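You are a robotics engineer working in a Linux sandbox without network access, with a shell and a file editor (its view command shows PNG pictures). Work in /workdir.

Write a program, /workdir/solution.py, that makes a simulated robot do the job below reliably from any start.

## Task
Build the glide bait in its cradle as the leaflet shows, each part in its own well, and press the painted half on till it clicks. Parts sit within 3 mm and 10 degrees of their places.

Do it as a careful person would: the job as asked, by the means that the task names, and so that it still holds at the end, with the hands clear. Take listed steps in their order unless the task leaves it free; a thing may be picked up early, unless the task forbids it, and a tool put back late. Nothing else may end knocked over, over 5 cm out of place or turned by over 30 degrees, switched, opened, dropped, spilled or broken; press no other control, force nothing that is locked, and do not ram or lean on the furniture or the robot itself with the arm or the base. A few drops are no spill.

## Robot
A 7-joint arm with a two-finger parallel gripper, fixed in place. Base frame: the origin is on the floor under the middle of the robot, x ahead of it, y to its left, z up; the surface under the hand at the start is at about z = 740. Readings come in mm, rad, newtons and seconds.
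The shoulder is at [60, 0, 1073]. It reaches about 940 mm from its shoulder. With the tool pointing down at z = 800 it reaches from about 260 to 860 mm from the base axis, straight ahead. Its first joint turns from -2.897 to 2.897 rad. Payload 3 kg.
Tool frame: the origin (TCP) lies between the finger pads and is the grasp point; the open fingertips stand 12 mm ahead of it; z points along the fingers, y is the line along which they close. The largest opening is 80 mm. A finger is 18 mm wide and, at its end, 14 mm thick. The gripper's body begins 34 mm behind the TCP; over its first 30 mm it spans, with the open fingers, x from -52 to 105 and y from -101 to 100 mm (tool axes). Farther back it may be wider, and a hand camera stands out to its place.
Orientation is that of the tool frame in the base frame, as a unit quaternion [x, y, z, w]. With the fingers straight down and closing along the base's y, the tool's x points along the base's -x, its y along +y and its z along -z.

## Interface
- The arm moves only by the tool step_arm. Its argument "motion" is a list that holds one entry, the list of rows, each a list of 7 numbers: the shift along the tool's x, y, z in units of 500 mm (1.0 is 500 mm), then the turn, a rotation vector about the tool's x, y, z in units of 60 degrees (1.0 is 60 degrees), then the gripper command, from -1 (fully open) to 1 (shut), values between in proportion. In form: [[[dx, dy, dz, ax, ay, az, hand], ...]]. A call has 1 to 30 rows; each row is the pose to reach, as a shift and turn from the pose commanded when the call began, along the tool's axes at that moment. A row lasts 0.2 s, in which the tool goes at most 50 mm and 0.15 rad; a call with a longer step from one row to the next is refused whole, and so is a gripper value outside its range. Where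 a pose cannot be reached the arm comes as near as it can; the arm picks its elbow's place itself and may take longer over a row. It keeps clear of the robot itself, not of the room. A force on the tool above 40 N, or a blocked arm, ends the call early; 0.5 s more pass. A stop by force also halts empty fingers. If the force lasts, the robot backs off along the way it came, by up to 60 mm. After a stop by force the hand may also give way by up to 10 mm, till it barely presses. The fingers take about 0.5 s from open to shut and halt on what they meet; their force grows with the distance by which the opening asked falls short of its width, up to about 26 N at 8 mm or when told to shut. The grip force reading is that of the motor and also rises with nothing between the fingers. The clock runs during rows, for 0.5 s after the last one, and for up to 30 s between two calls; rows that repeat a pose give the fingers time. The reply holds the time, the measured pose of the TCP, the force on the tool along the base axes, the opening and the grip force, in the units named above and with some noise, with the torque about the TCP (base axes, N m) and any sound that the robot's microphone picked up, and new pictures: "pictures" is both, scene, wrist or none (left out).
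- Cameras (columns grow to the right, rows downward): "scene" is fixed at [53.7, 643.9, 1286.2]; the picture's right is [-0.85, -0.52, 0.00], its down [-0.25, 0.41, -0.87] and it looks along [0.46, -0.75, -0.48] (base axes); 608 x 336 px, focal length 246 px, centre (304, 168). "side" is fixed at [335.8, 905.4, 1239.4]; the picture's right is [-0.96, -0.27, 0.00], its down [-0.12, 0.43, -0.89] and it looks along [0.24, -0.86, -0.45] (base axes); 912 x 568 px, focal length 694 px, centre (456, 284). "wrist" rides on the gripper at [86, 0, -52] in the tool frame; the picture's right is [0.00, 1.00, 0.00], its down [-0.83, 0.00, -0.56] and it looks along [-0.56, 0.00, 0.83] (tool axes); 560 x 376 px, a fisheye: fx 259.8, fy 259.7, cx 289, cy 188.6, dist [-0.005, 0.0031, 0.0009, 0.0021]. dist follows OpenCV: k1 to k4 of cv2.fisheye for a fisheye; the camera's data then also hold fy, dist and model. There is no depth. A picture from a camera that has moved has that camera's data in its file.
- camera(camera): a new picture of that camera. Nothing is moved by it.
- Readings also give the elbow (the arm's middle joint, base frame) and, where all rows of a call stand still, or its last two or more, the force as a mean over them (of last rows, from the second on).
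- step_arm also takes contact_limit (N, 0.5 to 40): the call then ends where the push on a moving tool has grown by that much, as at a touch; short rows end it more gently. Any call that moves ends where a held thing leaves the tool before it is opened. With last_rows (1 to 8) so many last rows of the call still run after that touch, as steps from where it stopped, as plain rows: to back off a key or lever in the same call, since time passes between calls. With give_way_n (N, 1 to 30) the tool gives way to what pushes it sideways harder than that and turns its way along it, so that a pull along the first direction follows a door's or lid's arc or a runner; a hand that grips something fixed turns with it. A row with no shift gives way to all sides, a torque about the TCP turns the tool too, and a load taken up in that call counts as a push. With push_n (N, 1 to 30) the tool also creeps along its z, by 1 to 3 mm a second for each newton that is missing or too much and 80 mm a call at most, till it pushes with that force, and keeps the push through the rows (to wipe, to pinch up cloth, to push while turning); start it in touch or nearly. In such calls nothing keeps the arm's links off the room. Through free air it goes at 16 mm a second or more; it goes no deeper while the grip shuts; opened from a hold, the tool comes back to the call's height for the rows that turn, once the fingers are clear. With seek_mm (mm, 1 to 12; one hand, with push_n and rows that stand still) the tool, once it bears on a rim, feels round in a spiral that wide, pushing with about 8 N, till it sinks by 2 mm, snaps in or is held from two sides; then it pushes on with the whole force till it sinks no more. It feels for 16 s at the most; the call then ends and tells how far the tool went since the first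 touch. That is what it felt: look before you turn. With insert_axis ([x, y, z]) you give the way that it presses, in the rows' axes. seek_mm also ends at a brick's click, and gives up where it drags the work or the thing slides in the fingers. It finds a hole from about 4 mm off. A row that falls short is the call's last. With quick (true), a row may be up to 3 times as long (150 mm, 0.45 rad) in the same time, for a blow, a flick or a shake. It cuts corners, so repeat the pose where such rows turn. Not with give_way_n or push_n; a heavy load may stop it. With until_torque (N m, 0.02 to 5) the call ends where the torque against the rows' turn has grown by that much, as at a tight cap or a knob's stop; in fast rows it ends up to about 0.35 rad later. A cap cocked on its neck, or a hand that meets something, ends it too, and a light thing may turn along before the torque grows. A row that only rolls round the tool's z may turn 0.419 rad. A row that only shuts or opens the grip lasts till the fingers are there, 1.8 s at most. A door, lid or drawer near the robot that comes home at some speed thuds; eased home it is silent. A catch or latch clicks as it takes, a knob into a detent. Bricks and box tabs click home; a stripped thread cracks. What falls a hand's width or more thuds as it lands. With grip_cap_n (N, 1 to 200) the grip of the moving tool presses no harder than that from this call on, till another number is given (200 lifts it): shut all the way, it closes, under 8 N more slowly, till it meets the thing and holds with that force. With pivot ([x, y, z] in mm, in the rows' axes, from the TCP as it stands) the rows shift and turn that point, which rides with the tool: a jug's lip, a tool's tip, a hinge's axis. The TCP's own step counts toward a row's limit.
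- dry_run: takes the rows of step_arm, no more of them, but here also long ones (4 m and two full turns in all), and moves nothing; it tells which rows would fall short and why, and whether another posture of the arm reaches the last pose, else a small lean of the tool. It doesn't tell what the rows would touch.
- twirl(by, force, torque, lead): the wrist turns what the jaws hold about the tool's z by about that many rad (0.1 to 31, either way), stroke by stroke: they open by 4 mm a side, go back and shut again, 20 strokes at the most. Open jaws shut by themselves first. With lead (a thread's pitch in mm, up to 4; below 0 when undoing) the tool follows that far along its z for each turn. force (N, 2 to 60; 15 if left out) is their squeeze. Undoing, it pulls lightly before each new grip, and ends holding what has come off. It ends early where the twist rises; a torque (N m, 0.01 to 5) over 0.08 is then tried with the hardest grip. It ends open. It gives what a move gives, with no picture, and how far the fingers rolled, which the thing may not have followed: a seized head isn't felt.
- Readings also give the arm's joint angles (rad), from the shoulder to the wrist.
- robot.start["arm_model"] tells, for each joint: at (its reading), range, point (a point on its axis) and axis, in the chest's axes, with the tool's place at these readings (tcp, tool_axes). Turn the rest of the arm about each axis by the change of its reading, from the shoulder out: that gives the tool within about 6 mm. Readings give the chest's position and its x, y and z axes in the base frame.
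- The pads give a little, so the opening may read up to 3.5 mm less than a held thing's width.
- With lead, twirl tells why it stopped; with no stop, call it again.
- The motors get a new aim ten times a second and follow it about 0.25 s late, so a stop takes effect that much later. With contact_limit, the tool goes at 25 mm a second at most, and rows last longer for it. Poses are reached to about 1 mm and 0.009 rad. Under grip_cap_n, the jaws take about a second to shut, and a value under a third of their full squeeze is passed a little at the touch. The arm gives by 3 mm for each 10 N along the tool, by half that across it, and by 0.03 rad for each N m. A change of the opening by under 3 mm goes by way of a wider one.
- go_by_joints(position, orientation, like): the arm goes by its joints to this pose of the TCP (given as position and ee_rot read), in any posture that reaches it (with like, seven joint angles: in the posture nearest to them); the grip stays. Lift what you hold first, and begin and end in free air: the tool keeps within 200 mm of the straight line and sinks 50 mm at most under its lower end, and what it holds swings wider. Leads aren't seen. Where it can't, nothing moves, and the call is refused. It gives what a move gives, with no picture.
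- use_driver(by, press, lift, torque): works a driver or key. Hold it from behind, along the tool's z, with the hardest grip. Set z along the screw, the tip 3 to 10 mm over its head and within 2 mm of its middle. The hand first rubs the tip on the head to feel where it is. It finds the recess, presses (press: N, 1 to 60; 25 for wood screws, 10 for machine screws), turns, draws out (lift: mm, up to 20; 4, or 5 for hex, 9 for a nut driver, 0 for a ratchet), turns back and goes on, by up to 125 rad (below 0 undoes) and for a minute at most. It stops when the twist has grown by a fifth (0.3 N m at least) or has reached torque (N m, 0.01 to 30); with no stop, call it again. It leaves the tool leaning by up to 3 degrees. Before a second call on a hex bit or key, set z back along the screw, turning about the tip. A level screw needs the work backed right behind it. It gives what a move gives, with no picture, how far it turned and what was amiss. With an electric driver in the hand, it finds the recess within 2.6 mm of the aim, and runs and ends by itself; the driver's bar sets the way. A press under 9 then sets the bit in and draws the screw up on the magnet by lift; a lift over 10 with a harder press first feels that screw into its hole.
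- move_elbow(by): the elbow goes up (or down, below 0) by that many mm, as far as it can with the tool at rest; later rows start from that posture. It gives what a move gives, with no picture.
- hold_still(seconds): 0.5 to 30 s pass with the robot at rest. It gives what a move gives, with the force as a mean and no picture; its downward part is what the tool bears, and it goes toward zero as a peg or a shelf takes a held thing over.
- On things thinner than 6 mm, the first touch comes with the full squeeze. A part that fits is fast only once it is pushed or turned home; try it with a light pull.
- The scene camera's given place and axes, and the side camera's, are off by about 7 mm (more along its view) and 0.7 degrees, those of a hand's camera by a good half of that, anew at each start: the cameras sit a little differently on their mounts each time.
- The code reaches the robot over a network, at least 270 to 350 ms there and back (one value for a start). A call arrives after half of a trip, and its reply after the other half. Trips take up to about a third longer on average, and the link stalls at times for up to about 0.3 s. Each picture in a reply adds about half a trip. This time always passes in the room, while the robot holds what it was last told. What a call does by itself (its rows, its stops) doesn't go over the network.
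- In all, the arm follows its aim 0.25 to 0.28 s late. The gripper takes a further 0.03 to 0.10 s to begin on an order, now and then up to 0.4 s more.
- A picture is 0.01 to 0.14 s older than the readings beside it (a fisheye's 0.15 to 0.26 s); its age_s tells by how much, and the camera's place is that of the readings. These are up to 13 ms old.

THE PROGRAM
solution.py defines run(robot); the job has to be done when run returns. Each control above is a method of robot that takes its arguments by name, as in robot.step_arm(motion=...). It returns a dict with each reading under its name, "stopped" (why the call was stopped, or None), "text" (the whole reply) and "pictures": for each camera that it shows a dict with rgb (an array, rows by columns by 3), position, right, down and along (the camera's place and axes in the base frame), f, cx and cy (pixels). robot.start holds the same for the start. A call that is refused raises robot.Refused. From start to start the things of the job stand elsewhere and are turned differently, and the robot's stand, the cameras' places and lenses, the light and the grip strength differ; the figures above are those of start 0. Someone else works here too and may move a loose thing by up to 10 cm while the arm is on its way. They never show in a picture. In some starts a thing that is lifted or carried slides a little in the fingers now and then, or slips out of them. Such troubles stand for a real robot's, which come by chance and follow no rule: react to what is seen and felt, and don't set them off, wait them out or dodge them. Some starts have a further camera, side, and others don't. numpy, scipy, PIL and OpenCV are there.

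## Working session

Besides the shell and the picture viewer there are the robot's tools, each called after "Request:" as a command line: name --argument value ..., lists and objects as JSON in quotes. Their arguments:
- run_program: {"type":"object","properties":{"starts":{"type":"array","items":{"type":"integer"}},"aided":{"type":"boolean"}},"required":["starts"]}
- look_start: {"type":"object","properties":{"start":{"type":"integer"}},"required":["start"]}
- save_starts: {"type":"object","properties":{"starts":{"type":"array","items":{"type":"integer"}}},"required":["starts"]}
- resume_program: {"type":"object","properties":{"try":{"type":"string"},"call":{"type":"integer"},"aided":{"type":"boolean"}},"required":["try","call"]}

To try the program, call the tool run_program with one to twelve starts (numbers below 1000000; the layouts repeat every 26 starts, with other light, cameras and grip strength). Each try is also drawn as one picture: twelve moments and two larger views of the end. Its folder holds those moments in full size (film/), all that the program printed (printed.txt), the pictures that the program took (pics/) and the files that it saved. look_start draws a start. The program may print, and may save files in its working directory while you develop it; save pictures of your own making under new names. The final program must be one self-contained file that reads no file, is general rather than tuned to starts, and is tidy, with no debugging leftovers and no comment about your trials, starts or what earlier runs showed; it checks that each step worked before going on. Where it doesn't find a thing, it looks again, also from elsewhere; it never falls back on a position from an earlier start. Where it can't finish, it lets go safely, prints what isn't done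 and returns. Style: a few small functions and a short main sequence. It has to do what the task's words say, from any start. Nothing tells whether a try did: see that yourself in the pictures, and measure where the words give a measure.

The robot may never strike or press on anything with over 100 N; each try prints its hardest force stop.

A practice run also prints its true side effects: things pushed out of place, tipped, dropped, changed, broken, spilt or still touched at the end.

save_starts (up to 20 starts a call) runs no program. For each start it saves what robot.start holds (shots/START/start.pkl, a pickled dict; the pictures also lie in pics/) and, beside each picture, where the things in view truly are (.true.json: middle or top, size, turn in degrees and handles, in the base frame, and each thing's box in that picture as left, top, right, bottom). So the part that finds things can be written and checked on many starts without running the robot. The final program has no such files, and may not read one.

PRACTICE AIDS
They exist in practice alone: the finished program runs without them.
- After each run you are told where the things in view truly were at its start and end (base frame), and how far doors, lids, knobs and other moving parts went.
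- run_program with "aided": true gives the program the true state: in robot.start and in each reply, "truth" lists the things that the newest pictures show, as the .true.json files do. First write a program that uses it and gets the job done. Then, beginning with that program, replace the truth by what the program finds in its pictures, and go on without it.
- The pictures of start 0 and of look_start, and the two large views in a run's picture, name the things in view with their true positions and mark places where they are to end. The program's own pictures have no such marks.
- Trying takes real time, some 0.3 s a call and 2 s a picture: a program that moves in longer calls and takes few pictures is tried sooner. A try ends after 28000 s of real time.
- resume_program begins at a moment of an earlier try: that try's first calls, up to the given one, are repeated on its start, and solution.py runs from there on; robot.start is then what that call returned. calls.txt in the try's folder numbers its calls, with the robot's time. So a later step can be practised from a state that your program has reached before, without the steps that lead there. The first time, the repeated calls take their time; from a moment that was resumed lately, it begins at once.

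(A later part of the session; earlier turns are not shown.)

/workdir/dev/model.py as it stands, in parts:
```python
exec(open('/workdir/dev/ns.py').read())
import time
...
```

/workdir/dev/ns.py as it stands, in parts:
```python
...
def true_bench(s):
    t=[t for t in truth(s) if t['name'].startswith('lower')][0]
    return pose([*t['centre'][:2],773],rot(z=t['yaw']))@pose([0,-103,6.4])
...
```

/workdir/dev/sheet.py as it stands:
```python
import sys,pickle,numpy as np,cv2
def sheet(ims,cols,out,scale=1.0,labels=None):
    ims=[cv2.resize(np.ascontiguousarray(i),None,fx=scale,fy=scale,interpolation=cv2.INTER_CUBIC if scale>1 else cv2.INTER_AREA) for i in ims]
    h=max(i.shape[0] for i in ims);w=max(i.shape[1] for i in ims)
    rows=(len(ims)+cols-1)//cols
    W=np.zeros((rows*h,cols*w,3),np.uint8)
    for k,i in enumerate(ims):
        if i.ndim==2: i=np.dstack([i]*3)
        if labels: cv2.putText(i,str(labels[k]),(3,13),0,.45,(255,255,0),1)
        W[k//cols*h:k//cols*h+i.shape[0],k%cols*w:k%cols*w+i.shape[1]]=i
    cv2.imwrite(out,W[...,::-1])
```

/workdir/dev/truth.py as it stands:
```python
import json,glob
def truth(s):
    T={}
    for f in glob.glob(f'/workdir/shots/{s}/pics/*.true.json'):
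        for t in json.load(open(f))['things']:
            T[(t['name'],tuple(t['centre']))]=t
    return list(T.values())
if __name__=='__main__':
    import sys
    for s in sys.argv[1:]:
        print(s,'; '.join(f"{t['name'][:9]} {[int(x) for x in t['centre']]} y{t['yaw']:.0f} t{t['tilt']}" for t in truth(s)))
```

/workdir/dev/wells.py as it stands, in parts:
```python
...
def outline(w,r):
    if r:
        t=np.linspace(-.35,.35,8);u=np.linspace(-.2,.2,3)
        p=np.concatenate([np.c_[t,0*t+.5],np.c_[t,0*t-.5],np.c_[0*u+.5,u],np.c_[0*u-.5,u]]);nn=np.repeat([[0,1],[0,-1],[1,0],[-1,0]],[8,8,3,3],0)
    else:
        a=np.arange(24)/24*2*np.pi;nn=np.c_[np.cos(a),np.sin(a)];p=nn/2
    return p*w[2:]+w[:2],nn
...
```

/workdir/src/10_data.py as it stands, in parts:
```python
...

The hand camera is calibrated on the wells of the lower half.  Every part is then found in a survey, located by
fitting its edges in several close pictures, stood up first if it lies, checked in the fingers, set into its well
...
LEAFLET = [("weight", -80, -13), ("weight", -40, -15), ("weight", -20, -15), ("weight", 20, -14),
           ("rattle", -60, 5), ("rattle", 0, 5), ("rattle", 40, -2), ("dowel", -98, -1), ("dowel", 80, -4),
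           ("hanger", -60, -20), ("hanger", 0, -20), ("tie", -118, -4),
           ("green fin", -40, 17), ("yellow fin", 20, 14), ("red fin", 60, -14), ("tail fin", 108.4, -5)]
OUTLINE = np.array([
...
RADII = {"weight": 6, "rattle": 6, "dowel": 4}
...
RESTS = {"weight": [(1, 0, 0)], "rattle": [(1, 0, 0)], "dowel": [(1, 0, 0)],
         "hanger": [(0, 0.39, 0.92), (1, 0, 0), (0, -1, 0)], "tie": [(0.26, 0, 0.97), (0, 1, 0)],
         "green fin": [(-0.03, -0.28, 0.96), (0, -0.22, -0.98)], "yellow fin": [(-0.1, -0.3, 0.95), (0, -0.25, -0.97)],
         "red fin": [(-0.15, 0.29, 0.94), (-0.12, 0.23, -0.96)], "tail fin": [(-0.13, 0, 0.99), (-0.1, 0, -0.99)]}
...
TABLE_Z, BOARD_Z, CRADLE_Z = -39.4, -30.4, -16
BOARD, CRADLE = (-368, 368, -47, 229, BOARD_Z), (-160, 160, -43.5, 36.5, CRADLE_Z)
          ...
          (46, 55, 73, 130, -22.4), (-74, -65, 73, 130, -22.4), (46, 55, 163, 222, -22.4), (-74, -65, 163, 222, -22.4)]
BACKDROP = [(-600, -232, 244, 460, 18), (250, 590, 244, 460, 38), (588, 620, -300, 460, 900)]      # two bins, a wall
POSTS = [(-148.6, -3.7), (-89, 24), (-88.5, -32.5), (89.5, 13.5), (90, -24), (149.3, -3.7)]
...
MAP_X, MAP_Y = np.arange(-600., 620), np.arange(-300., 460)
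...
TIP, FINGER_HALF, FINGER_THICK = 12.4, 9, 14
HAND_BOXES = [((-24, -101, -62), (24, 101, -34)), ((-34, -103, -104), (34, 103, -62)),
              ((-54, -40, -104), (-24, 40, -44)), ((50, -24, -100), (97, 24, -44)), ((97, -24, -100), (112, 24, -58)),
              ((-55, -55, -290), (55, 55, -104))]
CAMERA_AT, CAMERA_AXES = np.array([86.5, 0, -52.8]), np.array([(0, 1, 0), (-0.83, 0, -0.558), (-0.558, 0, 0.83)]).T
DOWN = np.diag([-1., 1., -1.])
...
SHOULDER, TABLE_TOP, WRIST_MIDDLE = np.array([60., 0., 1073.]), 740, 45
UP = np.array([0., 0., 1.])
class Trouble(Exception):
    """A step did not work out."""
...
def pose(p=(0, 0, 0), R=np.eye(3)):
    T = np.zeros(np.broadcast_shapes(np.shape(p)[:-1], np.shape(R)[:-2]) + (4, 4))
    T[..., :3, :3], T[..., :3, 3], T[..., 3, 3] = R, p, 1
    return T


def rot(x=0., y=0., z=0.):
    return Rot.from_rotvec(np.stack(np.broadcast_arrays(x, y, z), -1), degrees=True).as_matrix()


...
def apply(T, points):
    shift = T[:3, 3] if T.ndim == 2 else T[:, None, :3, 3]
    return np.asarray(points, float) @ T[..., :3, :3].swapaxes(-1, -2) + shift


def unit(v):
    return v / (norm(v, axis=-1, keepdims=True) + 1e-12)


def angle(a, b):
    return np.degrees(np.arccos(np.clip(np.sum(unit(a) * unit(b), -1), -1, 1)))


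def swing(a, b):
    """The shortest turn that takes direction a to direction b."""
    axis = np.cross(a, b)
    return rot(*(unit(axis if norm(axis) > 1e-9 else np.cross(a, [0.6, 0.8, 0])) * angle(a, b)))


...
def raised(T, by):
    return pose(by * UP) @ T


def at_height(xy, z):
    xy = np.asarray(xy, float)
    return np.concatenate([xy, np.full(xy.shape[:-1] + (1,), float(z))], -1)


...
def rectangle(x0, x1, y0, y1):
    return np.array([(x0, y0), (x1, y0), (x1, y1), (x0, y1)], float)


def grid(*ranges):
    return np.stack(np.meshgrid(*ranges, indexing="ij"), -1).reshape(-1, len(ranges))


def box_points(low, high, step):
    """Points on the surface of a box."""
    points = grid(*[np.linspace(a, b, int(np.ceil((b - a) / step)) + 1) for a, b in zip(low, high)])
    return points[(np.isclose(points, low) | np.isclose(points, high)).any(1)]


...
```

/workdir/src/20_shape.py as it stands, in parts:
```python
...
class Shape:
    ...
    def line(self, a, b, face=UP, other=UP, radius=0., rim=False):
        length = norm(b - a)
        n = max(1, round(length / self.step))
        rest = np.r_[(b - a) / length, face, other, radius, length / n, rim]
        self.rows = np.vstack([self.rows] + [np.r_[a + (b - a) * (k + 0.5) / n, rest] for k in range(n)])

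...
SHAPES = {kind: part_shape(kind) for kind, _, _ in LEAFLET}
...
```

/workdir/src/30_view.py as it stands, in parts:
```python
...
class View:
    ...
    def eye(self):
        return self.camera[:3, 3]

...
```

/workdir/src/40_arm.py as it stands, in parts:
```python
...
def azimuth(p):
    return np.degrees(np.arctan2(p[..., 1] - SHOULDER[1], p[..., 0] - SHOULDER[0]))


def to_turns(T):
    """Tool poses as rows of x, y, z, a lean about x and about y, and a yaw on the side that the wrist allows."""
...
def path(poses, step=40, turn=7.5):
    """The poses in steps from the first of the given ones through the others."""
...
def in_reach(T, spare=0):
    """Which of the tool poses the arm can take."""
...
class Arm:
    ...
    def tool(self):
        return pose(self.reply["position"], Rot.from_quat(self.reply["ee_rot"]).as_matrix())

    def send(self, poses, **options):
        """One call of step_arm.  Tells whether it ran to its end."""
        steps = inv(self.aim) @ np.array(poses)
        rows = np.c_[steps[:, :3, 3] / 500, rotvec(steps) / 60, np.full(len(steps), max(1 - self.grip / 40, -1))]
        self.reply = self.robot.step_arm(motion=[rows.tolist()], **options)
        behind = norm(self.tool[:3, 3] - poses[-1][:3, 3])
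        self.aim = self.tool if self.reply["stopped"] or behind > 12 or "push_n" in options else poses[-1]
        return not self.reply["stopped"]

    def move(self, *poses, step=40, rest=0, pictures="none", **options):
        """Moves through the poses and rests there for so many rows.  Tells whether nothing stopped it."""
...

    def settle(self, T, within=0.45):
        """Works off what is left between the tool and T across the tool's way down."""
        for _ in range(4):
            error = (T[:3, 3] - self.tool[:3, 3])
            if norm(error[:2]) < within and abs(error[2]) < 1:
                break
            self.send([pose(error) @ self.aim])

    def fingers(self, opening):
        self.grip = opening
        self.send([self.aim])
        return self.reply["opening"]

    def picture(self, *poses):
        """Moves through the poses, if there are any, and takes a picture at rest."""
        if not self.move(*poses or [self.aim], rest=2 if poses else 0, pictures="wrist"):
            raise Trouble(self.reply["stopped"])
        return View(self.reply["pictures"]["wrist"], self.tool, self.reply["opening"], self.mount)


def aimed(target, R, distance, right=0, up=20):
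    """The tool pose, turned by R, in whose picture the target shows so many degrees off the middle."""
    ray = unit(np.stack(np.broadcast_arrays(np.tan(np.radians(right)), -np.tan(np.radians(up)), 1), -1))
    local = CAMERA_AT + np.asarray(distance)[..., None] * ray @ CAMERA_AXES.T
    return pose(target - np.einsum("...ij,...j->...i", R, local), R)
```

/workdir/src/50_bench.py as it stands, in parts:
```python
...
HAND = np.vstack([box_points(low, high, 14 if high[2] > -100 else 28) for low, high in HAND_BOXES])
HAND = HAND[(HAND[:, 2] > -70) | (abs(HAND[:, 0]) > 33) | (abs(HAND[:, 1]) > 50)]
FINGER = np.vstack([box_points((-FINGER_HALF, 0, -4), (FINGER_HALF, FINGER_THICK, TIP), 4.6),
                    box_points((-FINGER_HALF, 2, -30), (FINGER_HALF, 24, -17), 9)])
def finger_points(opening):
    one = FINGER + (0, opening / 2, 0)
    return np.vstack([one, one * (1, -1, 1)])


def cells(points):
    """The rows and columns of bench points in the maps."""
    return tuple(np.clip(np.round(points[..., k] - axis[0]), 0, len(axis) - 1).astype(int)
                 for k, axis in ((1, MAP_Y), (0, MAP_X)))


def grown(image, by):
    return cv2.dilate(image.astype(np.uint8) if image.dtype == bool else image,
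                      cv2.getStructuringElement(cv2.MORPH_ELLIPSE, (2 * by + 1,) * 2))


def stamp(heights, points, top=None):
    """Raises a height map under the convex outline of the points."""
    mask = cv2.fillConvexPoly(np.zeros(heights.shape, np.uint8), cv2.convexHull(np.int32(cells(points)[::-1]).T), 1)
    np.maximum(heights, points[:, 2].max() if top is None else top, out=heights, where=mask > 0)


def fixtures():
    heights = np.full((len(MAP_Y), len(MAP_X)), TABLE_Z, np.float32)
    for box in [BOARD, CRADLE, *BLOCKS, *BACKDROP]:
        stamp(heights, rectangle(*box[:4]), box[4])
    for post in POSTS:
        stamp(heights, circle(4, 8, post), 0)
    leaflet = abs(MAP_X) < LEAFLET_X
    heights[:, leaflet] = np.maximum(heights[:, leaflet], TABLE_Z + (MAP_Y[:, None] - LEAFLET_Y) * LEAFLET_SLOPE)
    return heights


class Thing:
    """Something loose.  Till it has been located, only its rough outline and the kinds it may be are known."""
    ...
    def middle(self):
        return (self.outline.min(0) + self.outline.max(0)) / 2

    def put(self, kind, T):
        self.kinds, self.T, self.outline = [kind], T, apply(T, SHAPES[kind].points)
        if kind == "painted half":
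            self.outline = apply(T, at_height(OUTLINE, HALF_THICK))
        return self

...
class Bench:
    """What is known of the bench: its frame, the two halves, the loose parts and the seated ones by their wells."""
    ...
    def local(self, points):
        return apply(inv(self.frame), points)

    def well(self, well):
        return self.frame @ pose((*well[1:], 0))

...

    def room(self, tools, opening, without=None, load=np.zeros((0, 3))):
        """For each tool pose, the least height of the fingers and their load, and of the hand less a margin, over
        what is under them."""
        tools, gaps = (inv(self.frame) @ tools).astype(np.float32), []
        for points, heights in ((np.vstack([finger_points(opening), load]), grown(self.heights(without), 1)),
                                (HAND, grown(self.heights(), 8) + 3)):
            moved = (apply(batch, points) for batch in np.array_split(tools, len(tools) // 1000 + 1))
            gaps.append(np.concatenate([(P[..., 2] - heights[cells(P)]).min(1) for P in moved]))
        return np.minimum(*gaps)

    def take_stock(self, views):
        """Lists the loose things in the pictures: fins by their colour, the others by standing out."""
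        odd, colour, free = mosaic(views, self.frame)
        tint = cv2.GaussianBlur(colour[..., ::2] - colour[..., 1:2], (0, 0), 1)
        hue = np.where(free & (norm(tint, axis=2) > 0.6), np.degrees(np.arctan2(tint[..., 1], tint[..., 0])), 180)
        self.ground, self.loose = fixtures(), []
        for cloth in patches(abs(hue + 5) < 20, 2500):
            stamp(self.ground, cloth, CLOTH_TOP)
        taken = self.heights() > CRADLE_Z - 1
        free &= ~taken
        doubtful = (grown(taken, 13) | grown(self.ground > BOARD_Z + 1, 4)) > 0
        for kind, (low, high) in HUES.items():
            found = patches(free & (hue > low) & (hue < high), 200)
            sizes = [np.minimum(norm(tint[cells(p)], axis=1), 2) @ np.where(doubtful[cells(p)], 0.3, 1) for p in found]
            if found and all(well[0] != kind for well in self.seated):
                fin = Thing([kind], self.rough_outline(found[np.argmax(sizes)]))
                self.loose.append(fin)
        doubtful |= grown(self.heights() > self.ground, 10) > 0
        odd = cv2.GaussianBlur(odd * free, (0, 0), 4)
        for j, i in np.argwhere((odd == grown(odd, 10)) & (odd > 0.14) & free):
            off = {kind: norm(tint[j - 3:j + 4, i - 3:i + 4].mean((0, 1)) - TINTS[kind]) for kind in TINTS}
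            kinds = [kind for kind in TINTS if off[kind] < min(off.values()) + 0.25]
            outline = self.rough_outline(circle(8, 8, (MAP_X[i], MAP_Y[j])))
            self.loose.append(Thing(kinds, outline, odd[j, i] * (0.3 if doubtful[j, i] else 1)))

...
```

View /tmp/a.png

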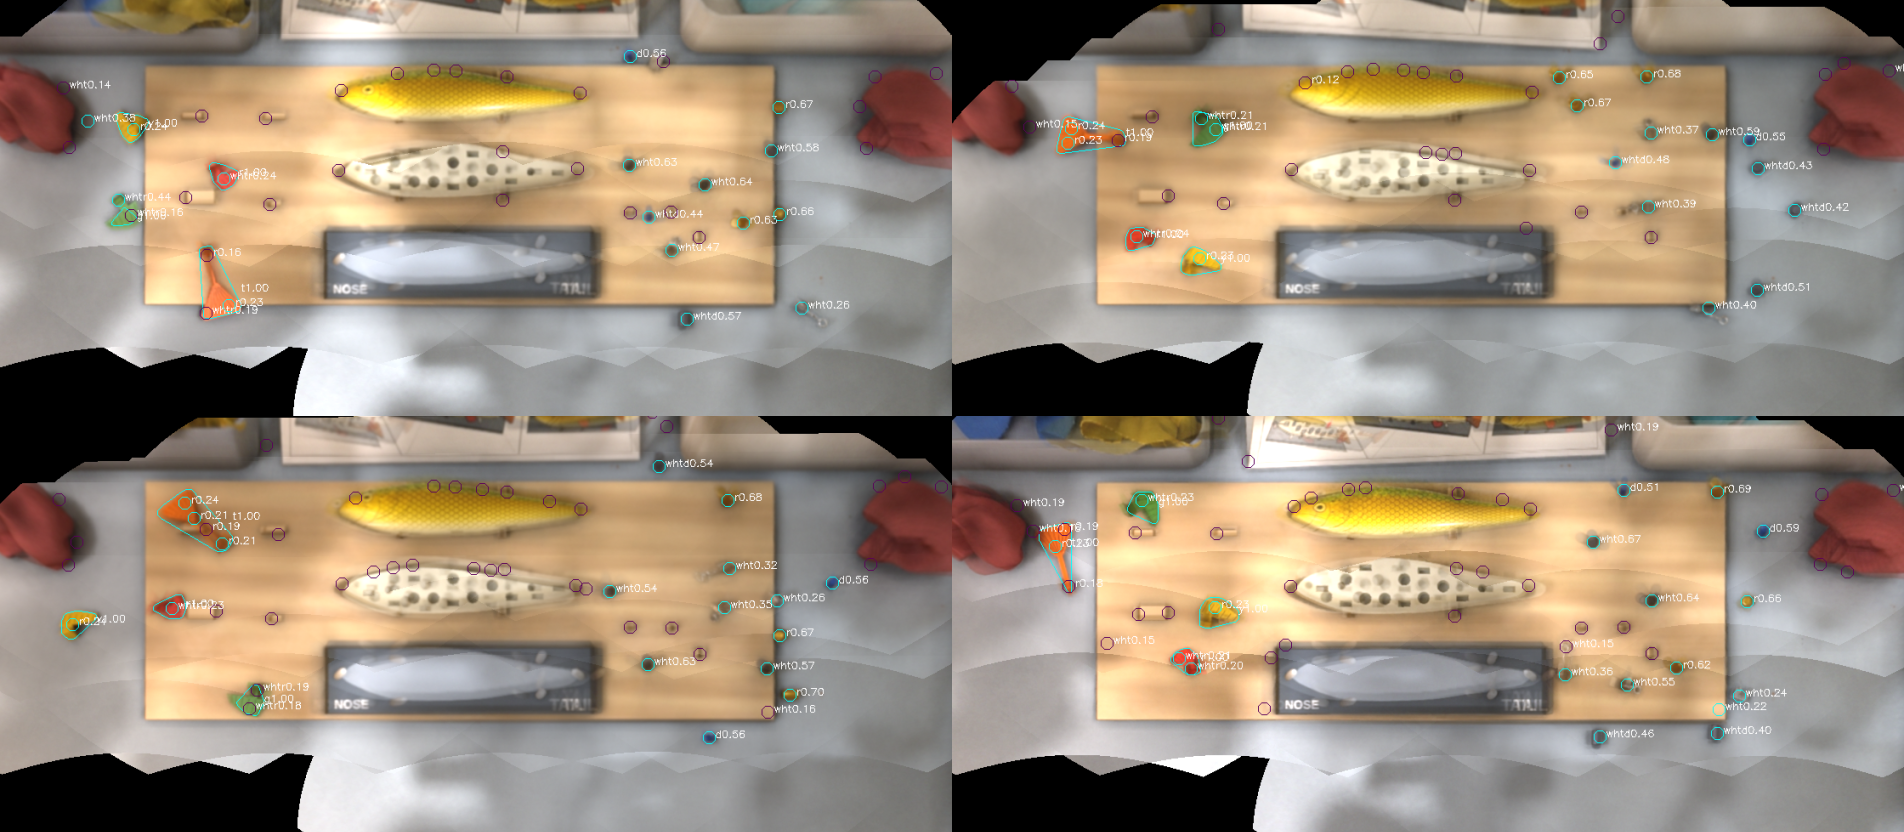

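```bash
cd /workdir && python3 - <<'E'
s=open('/workdir/src/50_bench.py').read()
s=s.replace("doubtful = (grown(taken, 13) | grown(self.ground > BOARD_Z + 1, 4)) > 0","doubtful = (grown(taken & (MAP_Y < BOARD[3])[:, None], 14) | grown(self.ground > BOARD_Z + 1, 4)) > 0")
s=s.replace('''        doubtful |= grown(self.heights() > self.ground, 10) > 0
''','''        free &= self.heights() == self.ground
        doubtful |= grown(self.heights() > self.ground, 10) > 0
''').replace("(0.3 if doubtful[j, i] else 1)","(0.25 if doubtful[j, i] else 1)")
s=s.replace("HAND = HAND[(HAND[:, 2] > -70) | (abs(HAND[:, 0]) > 33) | (abs(HAND[:, 1]) > 50)]\n","HAND = HAND[(HAND[:, 2] > -62) | (abs(HAND[:, 0]) > 53) | (abs(HAND[:, 1]) > 54) | (abs(HAND[:, 0]) == 34)]\n")
s=s.replace("box_points((-FINGER_HALF, 0, -4), (FINGER_HALF, FINGER_THICK, TIP), 4.6)","box_points((-FINGER_HALF, 0, -4), (FINGER_HALF, FINGER_THICK, TIP), 6)")
open('/workdir/src/50_bench.py','w').write(s)
s=open('/workdir/src/40_arm.py').read()
s=s.replace('''        behind = norm(self.tool[:3, 3] - poses[-1][:3, 3])
        self.aim = self.tool if self.reply["stopped"] or behind > 12 or "push_n" in options else poses[-1]
        return not self.reply["stopped"]
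''','''        done = not self.reply["stopped"] and "out of reach" not in self.reply["text"]
        self.aim = poses[-1] if done and "push_n" not in options else self.tool
        return done
''')
s=s.replace('''        if not self.move(*poses or [self.aim], rest=2 if poses else 0, pictures="wrist"):
            raise Trouble(self.reply["stopped"])
''','''        self.go(*poses or [self.aim], rest=2 if poses else 0, pictures="wrist")
''')
s=s.replace('''    def settle(''','''    def go(self, *poses, **options):
        if not self.move(*poses, **options):
            raise Trouble(self.reply["stopped"] or "the arm fell short")

    def settle(''')
s=s.replace("self.send([pose(error) @ self.aim])","self.go(pose(error) @ self.aim)")
s=s.replace('''    def fingers(self, opening):
        self.grip = opening
        self.send([self.aim])
        return self.reply["opening"]
''','''    def fingers(self, opening):
        self.grip = opening
        self.send([self.aim])

    def holds(self, width):
        return self.grip == 0 and width - 4.2 < self.reply["opening"] < width + 1.5
''')
open('/workdir/src/40_arm.py','w').write(s)
E
cat > src/60_plan.py <<'E'
# ------------------------------------------------------------------------------------------------- planning
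def route(bench, start, end, opening, **carried):
    """The lowest clear way between two tool poses, as the poses to go through."""
    ways = [[end]]
    for lift, back in grid([0, 15, 35, 70, 120, 180], [0, 50, 120]):
        top = max(start[2, 3], end[2, 3]) + lift
        ways.append([pose(at_height(T[:2, 3] - back * unit(T[:2, 3] - SHOULDER[:2]), top), T[:3, :3])
                     for T in (start, end)] + [end])
    steps = [path([start, *way], 9, 5) for way in ways]
    gaps = np.split(bench.room(np.concatenate([[start, end], *steps]), opening, **carried),
                    np.cumsum([2] + [len(s) for s in steps[:-1]]))
    enough = min(gaps[0].min() - 0.5, 8)
    faults = [max(enough - gap.min(), 0) + 0.5 * (~in_reach(s, -4)).sum() for gap, s in zip(gaps[1:], steps)]
    return ways[np.argmin(faults)]


def awkwardness(tools):
    """A cost for tool poses that lean, twist the wrist or lie at the edge of the arm's reach."""
    q = to_turns(tools)
    roll = q[:, 5] - azimuth(q[:, :3]) - WRIST_MIDDLE
    return np.square(norm(q[:, 3:5], axis=1) / 30) + np.square(roll / 150) ** 2 + 0.7 * ~in_reach(tools, 14)


def next_look(bench, thing, earlier, tool, opening):
    """A tool pose for a close picture of the thing from another side than in the earlier views."""
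    size = norm(thing.outline[:, :2] - thing.middle[:2], axis=1).max()
    yaw, pitch, farther, right, up = grid(np.arange(0, 360, 15), [-20, 0, 15], [0, 25, 60, 110], [-28, 0, 28],
                                          [-5, 19]).T
    yaw = yaw + to_turns(tool)[5]
    tools = aimed(thing.middle, rot(z=yaw) @ rot(y=pitch) @ DOWN, 90 + 0.8 * size + farther, right, up)
    rays = apply(tools, [CAMERA_AT])[:, 0] - thing.middle
    cost = farther / 25 + awkwardness(tools) + np.maximum(angle(rays, UP) - 30, 0) / 8 + 0.5 * (right == 0)
    cost += abs(to_turns(tools)[:, 5] - to_turns(tool)[5]) / 70
    if earlier:
        cost += np.maximum(50 - np.min([angle(rays, view.eye - thing.middle) for view in earlier], 0), 0) / 6
    cost[~in_reach(tools, 6) | (bench.room(tools, opening) < 8)] = np.inf
    if np.isinf(cost.min()):
        raise Trouble("there is no room for a look")
    return tools[cost.argmin()]


@cache
def grips(kind):
    """The ways to hold a part by its peg: tool poses in its frame, the widths between the fingers, and costs."""
    sides, pitches = ([0], np.arange(-90, 90, 8) + 2) if kind in RADII else ([0, 90, 180, 270], np.arange(-176, 177, 8))
    side, pitch, deep, aside = grid(sides, pitches, np.arange(-5, 8), [0, -3, 3, -6, 6, -9, 9]).T
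    tools = pose(R=rot(z=side) @ rot(y=pitch) @ DOWN) @ pose(np.c_[aside, 0 * deep, deep - TIP])
    half_face, half_width = (1, RADII[kind]) if kind in RADII else np.where(side % 180 == 0, [[6], [3]], [[3], [6]])
    half_face, half_width = half_face + 0 * side, half_width + 0 * side
    u, v = (grid(np.linspace(-0.8, 0.8, 5), np.linspace(-7.5, 7.5, 16))).T
    face = np.stack(np.broadcast_arrays(half_face[:, None] * u, 0, v), -1) @ rot(z=side).swapaxes(1, 2)
    x, _, z = np.moveaxis(apply(inv(tools), face), -1, 0)
    cover = np.clip(np.minimum(FINGER_HALF - abs(x), TIP - z) / 2 + 0.5, 0, 1).mean(1)
    x, y, z = np.moveaxis(apply(inv(tools), SHAPES[kind].points), -1, 0)
    in_the_way = (abs(y) > half_width[:, None] + 0.3) & (abs(x) < FINGER_HALF + 1.1) & (z < TIP + 1.1) | (z < -28)
    ok = (cover > 0.2) & ~in_the_way.any(1)
    cost = 14 * np.maximum(0.38 - cover, 0) + np.square(aside / 7)
    return tools[ok], 2 * half_width[ok], cost[ok]


def equals(kind):
    """The turns that leave a part as it was."""
    if kind in RADII:
        turn, flip = grid(np.arange(0, 360, 15), [0, 180]).T
        return pose(R=rot(z=turn) @ rot(y=flip))
    return pose(R=np.array([rot()] + {"hanger": [rot(y=180)], "tie": [rot(x=180)]}.get(kind, [])))


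def righted(kind, T):
    """The part's pose, and those into which the closing fingers would tip a leaning peg; the angles of that."""
    up = T[2, :3] * np.sign(T[2, 2])
    lean = np.degrees(np.arctan2(up[1], up[2])) * np.sign(T[2, 2] + 1e-9) ** 2
    if kind in RADII or not 6 < abs(lean) < 50 or abs(up[0]) > 0.6:
        return [(T, 0)]
    foot = pose((0, -2 * np.sign(T[2, 1]), -9 * np.sign(T[2, 2])))
    return [(T @ foot @ pose(R=rot(x=share * lean)) @ inv(foot), abs(share * lean)) for share in (0, 0.5, 1)]


class Plan:
    """How to take a part: the tool's pose for it, the grip in the part's frame, and where the part is to go."""

    def __init__(self, pick, grip, width, opening, place):
        self.pick, self.grip, self.width, self.opening, self.place = pick, grip, width, opening, place


def cheapest(bench, tools, costs, opening, without):
    """For each grip (a column of tool poses), the best of those that are in reach and clear: its row and cost."""
    costs = np.where(-tools[..., 2, 2] > 0.55, costs, np.inf)
    open_ = np.isfinite(costs)
    costs[open_] += np.where(in_reach(tools[open_], 3), awkwardness(tools[open_]), np.inf)
    openings = np.broadcast_to(opening, costs.shape)
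    for width in np.unique(openings):
        chosen = np.isfinite(costs) & (openings == width)
        if chosen.any():
            fingers, hand = bench.gaps(tools[chosen], width, without)
            costs[chosen] += np.where(np.minimum(fingers, hand) > 0.6, 0.5 / np.maximum(fingers, 0.6)
                                      + 2 / (np.maximum(hand, 0) + 1), np.inf)
    return costs.argmin(0), costs.min(0)


def plan_move(bench, thing, places, place_costs, into_well):
    """The best way to take the thing to one of the places (poses of the part), or None."""
    kind = thing.kinds[0]
    holds, widths, costs = grips(kind)
    short = np.maximum(1 - apply(holds, rectangle(-1, 1, 0, 0)[:2] @ [(FINGER_HALF, 0, 0), (0, 0, 0)] + (0, 0, TIP))[..., 2].min(1), 0)
    if into_well:
        costs = np.where((short < 4) & (holds[:, 2, 2] < -0.8), costs + short / 2.5, np.inf)
    usable = np.flatnonzero(np.isfinite(costs))
    starts, tips = map(np.array, zip(*[(T @ S, tip) for T, tip in righted(kind, thing.T) for S in equals(kind)]))
    gaps = 8 + 2 * np.round(tips / 5)[:, None]
    picks = starts[:, None] @ holds[usable]
    rows, pick_costs = cheapest(bench, picks, tips[:, None] / 14 + costs[usable], widths[usable] + gaps, thing)
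    best = [k for k in np.argsort(pick_costs)[:600] if np.isfinite(pick_costs[k])]
    if not best:
        return None
    chosen = usable[best]
    ends = places[:, None] @ pose(short[chosen, None] * UP * into_well)
    spots, total = cheapest(bench, ends @ holds[chosen], place_costs[:, None] + pick_costs[best], widths[chosen], thing)
    k = total.argmin()
    if np.isinf(total[k]):
        return None
    row, g = rows[best[k]], chosen[k]
    plan = Plan(picks[row, best[k]], holds[g], widths[g], widths[g] + gaps[row, 0], ends[spots[k], k])
    plan.cost, plan.tip = total[k], tips[row]
    return plan


def plan_insertion(bench, thing, well):
    places = bench.well(well) @ np.array([S for S in equals(well[0]) if S[2, 2] > 0])
    return plan_move(bench, thing, places, np.zeros(len(places)), True)


def plan_parking(bench, thing):
    """A way to stand the thing up on a free spot of the table."""
    kind, heights = thing.kinds[0], bench.heights(thing)
    spots = [xy for xy in grid([0, 90, -90, 180, -180, 270, -270], [-135, -190])
             if heights[cells(xy + grid(*[np.arange(-80, 81, 2)] * 2))].max() < BOARD_Z - 1]
    if not spots:
        return None
    spot = min(spots, key=lambda xy: norm(xy - bench.local(thing.middle)[:2] / 3))
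    tilts = np.array([(0, 0)] + [t * np.array(way) for t in (7, 14) for way in ((1, 0), (-1, 0), (0, 1), (0, -1))])
    yaw, k = grid(np.arange(0, 360, 30), np.arange(len(tilts))).T
    R = rot(z=yaw) @ rot(*tilts[k].T)
    lowest = (R[:, 2] @ SHAPES[kind].points.T).min(1)
    places = bench.frame @ pose(np.c_[np.tile(spot, (len(R), 1)), TABLE_Z - lowest], R)
    return plan_move(bench, thing, places, norm(tilts[k], axis=1) / 5, False)


E
python3 - <<'E'
s=open('/workdir/src/50_bench.py').read()
a=s.index("    def room(");b=s.index("    def take_stock")
s=s[:a]+'''    def gaps(self, tools, opening, without=None, load=np.zeros((0, 3))):
        """For each tool pose, the least height over what is under them: of the fingers with their load, and of
        the hand less a margin."""
        tools = (inv(self.frame) @ tools).astype(np.float32)
        for points, heights in ((np.vstack([finger_points(opening), load]), grown(self.heights(without), 1)),
                                (HAND, grown(self.heights(), 7) + 2)):
            moved = (apply(batch, points) for batch in np.array_split(tools, len(tools) // 500 + 1))
            yield np.concatenate([(P[..., 2] - heights[cells(P)]).min(1) for P in moved])

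    def room(self, *pose_and_opening, **carried):
        return np.minimum(*self.gaps(*pose_and_opening, **carried))

'''+s[b:]
a=s.index("def stamp(");b=s.index("def fixtures")
s=s[:a]+'''def stamp(heights, points, top=None):
    """Raises a height map under the convex outline of the points."""
    hull = cv2.convexHull(np.int32(cells(points)[::-1]).T)
    x, y, w, h = cv2.boundingRect(hull)
    mask, box = cv2.fillConvexPoly(np.zeros((h, w), np.uint8), np.int32(hull - (x, y)), 1), heights[y:y + h, x:x + w]
    np.maximum(box, points[:, 2].max() if top is None else top, out=box, where=mask > 0)


'''+s[b:]
open('/workdir/src/50_bench.py','w').write(s)
E
cat > dev/plantest.py <<'E'
exec(open('/workdir/dev/ns.py').read())
import time
np.set_printoptions(precision=0)
NAMES={'grey':'weight','brass':'rattle','blue':'dowel','short':'hanger','long':'tie','green':'green fin','yellow':'yellow fin','red':'red fin','orange':'tail fin'}
def true_things(s):
    out=[]
    for t in truth(s):
        k=NAMES.get(t['name'].split()[0])
        if not k: continue
        tilt=t['tilt'];up=unit(np.array(RESTS[k][0],float));ax=unit(np.cross(up,UP))
        if k=='hanger' and tilt>80: ax=np.array([0,1.,0]) if t['centre'][2] in(746,755) else np.array([-1.,0,0])
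        if k=='tie' and tilt>80: ax=np.array([1.,0,0])
        R=rot(z=t['yaw'])@rot(*(ax*tilt));P=SHAPES[k].points@R.T
        T=pose(np.array(t['centre'])-(P.max(0)+P.min(0))/2,R)
        low=apply(T,SHAPES[k].points)[:,2].min();g=740 if low<745 else 749
        if abs(low-g)<3:T=raised(T,g-low)
        out.append((Thing([],None).put(k,T),tilt))
    return out
if __name__=='__main__':
  for s in map(int,sys.argv[1:]):
    B=true_bench(s);b=Bench(B);b.halves={'lower half':Thing([],None).put('lower half',B),'painted half':Thing([],None).put('painted half',B@pose([0,195,-22.4]))}
    stamp(b.ground,rectangle(-570,-455,130,235),0);stamp(b.ground,rectangle(470,590,120,235),0)
    th=true_things(s);b.loose=[t for t,_ in th];line=[];t0=time.time()
    for w in LEAFLET:
        c=[(t,tl) for t,tl in th if t.kinds[0]==w[0] and t in b.loose]
        if c:
            t,tl=c[0];p=plan_insertion(b,t,w);tag=''
            if p is None or p.cost>7:
                q=plan_parking(b,t);tag='PARK' if p is None else 'PARK(%.0f)'%p.cost;p=q
            try: next_look(b,t,[],pose([500,0,900],DOWN),30)
            except Trouble: tag+=' NOLOOK'
            xy=b.local(t.middle)[:2]
            if p is None: line.append(f'\n   {w[0]} t{tl} {xy} FAIL\n')
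            elif tag or p.cost>3.5: line.append(f"\n   {w[0]} t{tl} {xy} {tag} c{p.cost:.1f} w{p.width} tip{p.tip:.0f} lean {angle(p.pick[:3,2],-UP):.0f}/{angle((p.place@p.grip)[:3,2],-UP):.0f} res{angle(p.place[:3,2],UP):.0f} z{p.place[2,3]-B[2,3]:.0f}\n")
            else: line.append(f"{w[0][:3]}{p.cost:.1f}"+(f'/{p.tip:.0f}' if p.tip else ''))
            b.loose.remove(t)
        b.seated[w]=Thing([],None).put(w[0],b.well(w))
    print(s,'%.0fs'%(time.time()-t0),' '.join(line).replace('\n \n','\n'))
E
python3 dev/plantest.py 0 3 19
```

```text
0 12s 
   weight t90 [263. -66.] FAIL
 wei0.5 wei0.5 wei0.5 rat0.5 rat0.9 rat0.7 
   dowel t0 [200. 242.]  c4.1 w8 tip0 lean 24/24 res0 z1
 dow0.5 
   hanger t48 [234. 238.] FAIL
   hanger t23 [253.  19.] PARK c0.6 w12 tip0 lean 15/8 res0 z-30
 tie1.1 gre2.0 
   yellow fin t33 [-391.  163.] FAIL
 red1.7
3 10s wei0.5 wei0.5 wei0.5 wei0.5 
   rattle t0 [-34. 245.]  c4.4 w12 tip0 lean 24/24 res0 z3
 rat0.5 rat0.5 dow0.5 dow1.5 
   hanger t23 [329.  11.] PARK c0.7 w12 tip0 lean 15/8 res0 z-30
 han0.8 
   tie t26 [388. 222.] FAIL
   green fin t19 [-384.  118.]  c4.0 w12 tip0 lean 5/24 res0 z0
 yel2.5 red2.1
19 11s 
   weight t90 [217. -69.] FAIL
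   weight t90 [358. -62.] FAIL
 wei0.5 wei0.5 rat0.5 rat2.3 rat0.5 dow1.8 dow1.9 
   hanger t23 [259. -11.] PARK c0.6 w12 tip0 lean 7/16 res0 z-30
   hanger t90 [388. -17.] PARK c11.2 w12 tip0 lean 26/50 res14 z-30
   tie t0 [182.  20.] PARK c0.3 w12 tip0 lean 0/0 res0 z-30
   green fin t15 [-313.  199.]  c4.7 w12 tip0 lean 2/16 res0 z0
 yel1.3 red2.1
```

```bash
cd /workdir && python3 - <<'E'
s=open('/workdir/src/60_plan.py').read()
a=s.index("def righted(");b=s.index("class Plan")
s=s[:a]+'''def righted(kind, T):
    """The part's pose, and those into which the closing fingers would tip a leaning peg; the angles of that."""
    up = T[2, :3]
    lean = np.degrees(np.arctan(up[1] / (up[2] + 1e-9)))
    if kind in RADII or not 6 < abs(lean) < 52 or abs(up[0]) > 0.6:
        return [(T, 0)]
    foot = pose((0, -2 * np.sign(up[1]), -9 * np.sign(up[2])))
    return [(T @ foot @ pose(R=rot(x=-share * lean)) @ inv(foot), abs(share * lean)) for share in (0, 0.35, 0.7, 1)]


'''+s[b:]
s=s.replace("short = np.maximum(1 - apply(holds, rectangle(-1, 1, 0, 0)[:2] @ [(FINGER_HALF, 0, 0), (0, 0, 0)] + (0, 0, TIP))[..., 2].min(1), 0)","short = np.maximum(1 - apply(holds, [(-FINGER_HALF, 0, TIP), (FINGER_HALF, 0, TIP)])[..., 2].min(1), 0)")
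open('/workdir/src/60_plan.py','w').write(s)
E
cat > /tmp/t.py <<'E'
__name__='x';exec(open('/workdir/dev/plantest.py').read())
np.set_printoptions(precision=1)
s=3;B=true_bench(s);b=Bench(B);b.halves={'lower half':Thing([],None).put('lower half',B)}
for w in LEAFLET[:9]: b.seated[w]=Thing([],None).put(w[0],b.well(w))
H,W,C=grips('hanger');k=np.argsort(C+np.square(angle(H[:,:3,2],-UP)/30))[:6];print(len(H),W[k],C[k],H[k,:3,3])
for w in LEAFLET[9:11]: print(list(b.gaps(b.well(w)@H[k],6)))
for lean in (44,48,50,52,54,-28,-30,-32,-34,-36):
    T=B@pose((0,-150,TABLE_Z),rot(y=-lean)@DOWN);T=raised(T,TIP*np.cos(np.radians(lean))+9*abs(np.sin(np.radians(lean)))+1);print(lean,np.ravel(list(b.gaps(T[None],12))))
E
python3 /tmp/t.py; grep -h lean runs/007_start3/printed.txt; grep -h touch runs/007_start3/printed.txt
```

```text
6638 [12 12 12 12 12 12] [0. 0. 0. 0. 0. 0.] [[ 0.   0.   6.4]
 [ 0.   0.   5.4]
 [ 0.   0.   7.4]
 [ 0.   0.  12.4]
 [ 0.   0.  13.4]
 [ 0.   0.   9.4]]
[array([-15., -16., -14.,  -9.,  -8., -12.]), array([29.4, 28.4, 30.4, 35.4, 36.4, 32.4])]
[array([-15., -16., -14.,  -9.,  -8., -12.]), array([29.4, 28.4, 30.4, 35.4, 36.4, 32.4])]
44 [  1.  -21.9]
48 [  1.  -30.4]
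50 [  1.  -34.7]
52 [  1.  -38.8]
54 [  1.  -42.9]
-28 [1.  9.5]
-30 [1.  8.3]
-32 [1. 7.]
-34 [1.  5.7]
-36 [1.  4.3]
lean56 t6.1 p[360.4   1.  775.2] e[0.4 1.  0.2] [-0.1   0.21  0.05] F[-1.0, -0.1, -1.0] o0.2 g24.9  
lean48 t15.2 p[360.2   1.1 775.4] e[0.2 1.1 0.4] [0.05 0.31 0.1 ] F[-0.5, -0.5, -1.2] o0.2 g24.8  
lean-30 t34.8 p[360.7   0.  794.7] e[ 0.7 -0.  -0.3] [-0.01 -0.23  0.1 ] F[-0.4, 0.4, 0.1] o0.2 g24.8  
lean-40 t47.3 p[357.6  -3.2 807.2] e[-2.4 -3.2 12.2] [0.3  0.21 0.27] F[-0.1, -0.2, 0.8] o0.2 g25.2  
touch 56 [359.1   0.1 758. ] [ 0.83 -0.   -0.56] [-0.11, -0.03, 0.34]
touch 48 [360.    0.9 754.7] [ 0.74  0.   -0.67] [-0.02, -0.09, 0.07]
touch -30 [359.2  -3.2 757. ] [-0.5  -0.01 -0.87] [-0.39, -0.11, 0.03]
touch -40 [359.4  -3.2 763.4] [-0.64 -0.01 -0.77] [-0.35, -0.1, 0.89]
```

```bash
cd /workdir && python3 - <<'E'
s=open('/workdir/src/10_data.py').read()
a=s.index("HAND_BOXES");b=s.index("CAMERA_AT")
s=s[:a]+'''HAND_BOXES = [((-24, -101, -62), (24, 101, -34)), ((-34, -103, -104), (34, 103, -62)),
              ((-52, -40, -104), (-24, 40, -45)), ((50, -24, -100), (95, 24, -48)), ((95, -24, -100), (110, 24, -63)),
              ((-55, -55, -290), (55, 55, -104))]
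'''+s[b:]
open('/workdir/src/10_data.py','w').write(s)
s=open('/workdir/src/60_plan.py').read()
a=s.index("@cache\ndef grips");b=s.index("def equals")
s=s[:a]+'''def grips_on(kind, side, width, face, pitches):
    """The grips on two faces of a peg, whose half sizes are given; `side` turns y across them."""
    pitch, deep, aside = grid(pitches, np.arange(-5, 8), [0, -3, 3, -6, 6, -9, 9]).T
    tools = pose(R=side @ rot(y=pitch) @ DOWN) @ pose(np.c_[aside, 0 * deep, deep - TIP])
    touching = grid(np.linspace(-face[0], face[0], 6), [0], np.linspace(-face[1], face[1], 16)) @ side.T
    x, _, z = np.moveaxis(apply(inv(tools), touching), -1, 0)
    cover = np.clip(np.minimum(FINGER_HALF - abs(x), TIP - z) / 2 + 0.5, 0, 1).mean(1) * face[1] / 7.5
    x, y, z = np.moveaxis(apply(inv(tools), SHAPES[kind].points), -1, 0)
    in_the_way = (abs(y) > width / 2 + 0.3) & (abs(x) < FINGER_HALF + 1.1) & (z < TIP + 1.1) | (z < -28)
    ok = (cover > 0.2) & ~in_the_way.any(1)
    cost = 14 * np.maximum(0.38 - cover, 0) + np.square(aside / 7) + np.maximum(deep - 3, 0) / 10
    return tools[ok], np.full(ok.sum(), width), cost[ok]


@cache
def grips(kind):
    """The ways to hold a part: tool poses in its frame, the widths between the fingers, and costs."""
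    if kind in RADII:
        r = RADII[kind]
        sets = [(rot(), 2 * r, (1, 7.5), np.arange(-90, 90, 5)), (rot(x=90), 18, (0.7 * r, 0.7 * r), [0])]
    else:
        sets = [(rot(z=turn), *((12, (2.5, 7.5)) if turn % 180 else (6, (5, 7.5))), np.arange(-180, 180, 6))
                for turn in (0, 90, 180, 270)]
        sets += [(rot(x=turn) @ rot(y=90), 18, (2, 5), np.arange(0, 360, 15)) for turn in (-90, 90)]
    return [np.concatenate(column) for column in zip(*[grips_on(kind, *one) for one in sets])]


'''+s[b:]
a=s.index("    tilts = np.array([(0, 0)]")
s=s[:a]+'''    tilts = np.array([(0, 0)] + [t * np.array(way) for t in (6, 12) for way in ((1, 0), (-1, 0), (0, 1), (0, -1))])
    upright = rot(*tilts.T), norm(tilts, axis=1) / 5
    as_it_lies = thing.T[None, :3, :3], np.zeros(1)
    for stances, costs in upright, as_it_lies:
        yaw, k = grid(np.arange(0, 360, 30), np.arange(len(costs))).T
        R = rot(z=yaw) @ stances[k]
        lowest = (R[:, 2] @ SHAPES[kind].points.T).min(1)
        places = bench.frame @ pose(np.c_[np.tile(spot, (len(R), 1)), TABLE_Z - lowest], R)
        plan = plan_move(bench, thing, places, costs[k], False)
        if plan:
            return plan


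'''
s=s.replace("[-135, -190]","[-160, -210]")
open('/workdir/src/60_plan.py','w').write(s)
E
python3 dev/plantest.py 0 3 19
```

```text
0 17s 
   weight t90 [263. -66.] FAIL
 wei0.5 wei0.5 wei0.5 rat0.5 rat0.7 rat0.7 
   dowel t0 [200. 242.]  c3.5 w8 tip0 lean 25/25 res0 z2
 dow0.5 
   hanger t48 [234. 238.] PARK c5.0 w12 tip48 lean 18/18 res0 z-30
 han3.2/8 tie1.1 gre2.0 
   yellow fin t33 [-391.  163.] PARK c6.2 w6 tip22 lean 10/12 res0 z-30
 red1.8
3 13s wei0.5 wei0.5 wei0.5 wei0.5 rat2.9 rat0.5 rat0.5 dow0.5 dow1.5 han1.7/8 han0.8 
   tie t26 [388. 222.] FAIL
 gre2.3/7 yel2.2/6 red2.1/5
19 14s 
   weight t90 [217. -69.] FAIL
   weight t90 [358. -62.] FAIL
 wei0.5 wei0.5 rat0.5 rat2.1 rat0.5 dow1.8 dow1.5 han2.4/8 
   hanger t90 [388. -17.] PARK c0.5 w12 tip0 lean 0/0 res90 z-36
   tie t0 [182.  20.] PARK c0.3 w12 tip0 lean 0/0 res0 z-30
 gre2.7/15 yel1.3 red2.1
```

```bash
cd /workdir && python3 - <<'E'
s=open('/workdir/src/60_plan.py').read()
a=s.index("def righted(");b=s.index("class Plan")
s=s[:a]+'''def righted(kind, T):
    """The part's pose and those into which the closing fingers would tip a leaning peg, each with the angle and
    with the width that the fingers have to close on for it."""
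    up, found = T[2, :3], [(T, 0, 0)]
    for k, width, axis in ((0, 12, (0, 1, 0)), (1, 6, (-1, 0, 0))) if kind not in RADII else ():
        lean = np.degrees(np.arctan(up[k] / (up[2] + 1e-9)))
        if 6 < abs(lean) < 52 and abs(up[1 - k]) < 0.6:
            foot = pose(np.eye(3)[k] * (1 - width / 2) * np.sign(up[k]) - 9 * UP * np.sign(up[2]))
            found += [(T @ foot @ pose(R=rot(*np.multiply(axis, share * lean))) @ inv(foot), abs(share * lean), width)
                      for share in (0.35, 0.7, 1)]
    return found


'''+s[b:]
s=s.replace('''    starts, tips = map(np.array, zip(*[(T @ S, tip) for T, tip in righted(kind, thing.T) for S in equals(kind)]))
''','''    variants = [(T @ S, *rest) for T, *rest in righted(kind, thing.T) for S in equals(kind)]
    starts, tips, needed = map(np.array, zip(*variants))
    tipping = np.where((needed[:, None] == widths[usable]) | (tips[:, None] == 0), tips[:, None] / 14, np.inf)
''').replace("tips[:, None] / 14 + costs[usable]","tipping + costs[usable]")
s=s.replace("as_it_lies = thing.T[None, :3, :3], np.zeros(1)","as_it_lies = (thing.T @ equals(kind))[:, :3, :3], np.zeros(len(equals(kind)))")
open('/workdir/src/60_plan.py','w').write(s)
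s=open('/workdir/src/10_data.py').read()
s=s.replace("(250, 590, 244, 460, 38)","(250, 590, 244, 460, 35)")
open('/workdir/src/10_data.py','w').write(s)
s=open('/workdir/dev/plantest.py').read()
s=s.replace("            b.loose.remove(t)\n","""            n=0
            while p is not None and tag and n<3:
                n+=1;up=p.place[2,:3];up=UP if up[2]>.9 else up;t.put(w[0],pose(p.place[:3,3],swing(p.place[:3,:3]@up,UP)@p.place[:3,:3]))
                p=plan_insertion(b,t,w);tag=''
                if p is None: p=plan_parking(b,t);tag='PARK'
                if tag or p.cost>3.5: line.append(f"      then {tag} "+(f"c{p.cost:.1f} w{p.width} lean {angle(p.pick[:3,2],-UP):.0f}/{angle((p.place@p.grip)[:3,2],-UP):.0f} res{angle(p.place[:3,2],UP):.0f}\\n" if p else 'FAIL\\n'))
            b.loose.remove(t)
""").replace('''line.append(f"{w[0][:3]}{p.cost:.1f}"+(f'/{p.tip:.0f}' if p.tip else ''))''','pass').replace("f'\\n   {w[0]}","f'   {w[0]}").replace('f"\\n   {w[0]}','f"   {w[0]}').replace("' '.join(line).replace('\\n \\n','\\n')","'\\n'+''.join(line),end=''").replace("or p.cost>3.5: line.append(f\"   {w","or p.cost>4.5: line.append(f\"   {w")
open('/workdir/dev/plantest.py','w').write(s)
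E
(python3 dev/plantest.py $(seq 0 12) > /tmp/p1.txt 2>&1 &  python3 dev/plantest.py $(seq 13 25) > /tmp/p2.txt 2>&1; wait); cat /tmp/p1.txt /tmp/p2.txt
```

```text
0 20s 
   weight t90 [263. -66.] PARK c0.4 w18 tip0 lean 0/0 res90 z-33
      then PARK c6.9 w12 lean 30/48 res12
   hanger t48 [234. 238.] PARK c2.9 w12 tip0 lean 30/30 res132 z-24
   yellow fin t33 [-391.  163.] PARK c2.7 w12 tip12 lean 13/18 res0 z-30
1 15s 
   weight t0 [287. 282.] FAIL
   hanger t0 [486. 113.] FAIL
   yellow fin t18 [-361.  -25.] FAIL
2 13s 
   tie t90 [399. 121.] PARK c1.6 w18 tip0 lean 0/0 res90 z-36
      then PARK c0.5 w18 lean 0/0 res90
      then PARK c0.5 w18 lean 0/0 res90
      then PARK c0.5 w18 lean 0/0 res90
3 13s 
   tie t26 [388. 222.] FAIL
4 14s 
   hanger t23 [210. 184.] PARK c1.0 w12 tip0 lean 5/18 res0 z-30
   green fin t25 [-377.  156.] FAIL
   yellow fin t18 [-258.  176.]  c5.1 w6 tip17 lean 12/6 res0 z0
5 13s 
   hanger t0 [463. 218.] FAIL
   red fin t41 [-377.  179.] PARK c5.4 w12 tip22 lean 12/48 res0 z-30
6 10s 
   tie t90 [198. 247.] FAIL
   yellow fin t18 [-317.  111.] PARK c0.8 w12 tip0 lean 8/12 res0 z-30
7 11s 
   yellow fin t37 [-196.  234.] PARK c3.7 w12 tip5 lean 7/30 res6 z-30
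8 12s 
   rattle t90 [279. -67.] PARK c0.3 w18 tip0 lean 0/0 res90 z-33
      then PARK c7.0 w12 lean 45/33 res12
   red fin t2 [-375.  166.] FAIL
9 10s 
   hanger t23 [269.  64.]  c5.1 w6 tip23 lean 12/12 res0 z0
   hanger t23 [280. 158.] PARK c0.7 w12 tip0 lean 5/18 res0 z-30
10 12s 
   weight t0 [457. 167.] FAIL
   hanger t90 [318. -67.] PARK c0.5 w18 tip0 lean 0/0 res90 z-33
      then PARK c0.3 w18 lean 0/0 res90
      then PARK c0.3 w18 lean 0/0 res90
      then PARK c0.3 w18 lean 0/0 res90
11 7s 
   weight t90 [173. 253.] FAIL
   green fin t2 [-375.  179.] FAIL
12 10s 
   weight t0 [234. 254.] FAIL
   rattle t90 [390. -17.] PARK c0.4 w18 tip0 lean 0/0 res90 z-33
      then PARK c7.1 w12 lean 30/48 res12
   hanger t48 [373.  94.]  c5.4 w6 tip48 lean 0/0 res0 z0
13 18s 
   rattle t0 [455. 165.] FAIL
14 15s 
   rattle t90 [387.  88.] PARK c0.4 w18 tip0 lean 0/0 res90 z-33
      then PARK c6.9 w12 lean 30/48 res12
   hanger t25 [226. 228.] FAIL
   red fin t17 [-350.  176.]  c5.8 w12 tip3 lean 16/30 res0 z0
15 15s 
   hanger t0 [503.  72.] PARK c0.9 w12 tip0 lean 6/6 res0 z-30
   tie t0 [197. 209.] PARK c0.4 w12 tip0 lean 0/0 res0 z-30
16 20s 
   hanger t0 [401. 215.] FAIL
   hanger t23 [180. 209.] PARK c1.1 w12 tip0 lean 1/24 res0 z-30
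   tie t0 [431.  51.] PARK c0.3 w6 tip0 lean 0/0 res0 z-30
      then PARK c0.2 w6 lean 0/0 res0
      then PARK c0.2 w6 lean 0/0 res0
      then PARK c0.2 w6 lean 0/0 res0
   green fin t15 [-190.  215.] PARK(8) c3.3 w12 tip0 lean 33/18 res0 z-30
17 17s 
   rattle t90 [335. -70.] PARK c0.3 w18 tip0 lean 0/0 res90 z-33
      then PARK c6.9 w12 lean 45/33 res12
   tie t0 [414. 183.] PARK c8.2 w12 tip0 lean 42/42 res0 z-30
18 12s 
   dowel t0 [458. 176.] FAIL
   hanger t23 [191. 220.] PARK c0.8 w12 tip0 lean 17/6 res0 z-30
   tie t0 [412. 163.] PARK c0.4 w12 tip0 lean 0/0 res0 z-30
19 15s 
   weight t90 [217. -69.] PARK c0.4 w18 tip0 lean 0/0 res90 z-33
      then PARK c7.0 w12 lean 30/48 res12
   weight t90 [358. -62.] PARK c0.3 w18 tip0 lean 0/0 res90 z-33
      then PARK c7.0 w12 lean 30/48 res12
   hanger t90 [388. -17.] PARK c0.5 w12 tip0 lean 0/0 res90 z-36
      then PARK c9.5 w12 lean 48/30 res12
   tie t0 [182.  20.] PARK c0.3 w12 tip0 lean 0/0 res0 z-30
20 9s 
   yellow fin t18 [-399.  180.] FAIL
   red fin t17 [-302.  208.]  c5.6 w12 tip8 lean 21/36 res0 z0
21 10s 
   dowel t0 [241. 259.] FAIL
   hanger t23 [238. 209.]  c5.0 w6 tip8 lean 23/18 res0 z0
   tie t0 [301. 154.] PARK c0.3 w12 tip0 lean 0/0 res0 z-30
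22 10s 
   hanger t90 [286. -64.] PARK c0.5 w12 tip0 lean 0/0 res90 z-36
      then PARK c9.6 w12 lean 48/30 res12
   tie t0 [368. 176.] PARK c0.2 w12 tip0 lean 0/0 res0 z-30
23 12s 
   weight t90 [350. -70.] PARK c0.4 w18 tip0 lean 0/0 res90 z-33
      then PARK c7.0 w12 lean 30/48 res12
   hanger t2 [379. 179.] PARK c2.6 w12 tip0 lean 22/24 res0 z-30
   green fin t15 [-339.  133.] PARK(8) c2.9 w12 tip0 lean 27/12 res0 z-30
   yellow fin t18 [-399.   58.] PARK c2.1 w12 tip0 lean 14/30 res0 z-30
24 11s 
   weight t90 [390.  39.] PARK c0.4 w18 tip0 lean 0/0 res90 z-33
      then PARK c6.9 w12 lean 30/48 res12
   rattle t0 [235. 270.] FAIL
   tie t0 [264. 213.] PARK c8.2 w12 tip0 lean 42/42 res0 z-30
25 12s 
   weight t90 [384.  -7.] PARK c0.4 w18 tip0 lean 0/0 res90 z-33
      then PARK c6.9 w12 lean 45/33 res12
   rattle t0 [231. 242.] FAIL
   hanger t23 [185. 166.] PARK c0.6 w12 tip0 lean 11/12 res0 z-30
   green fin t15 [-412.  177.] FAIL
```

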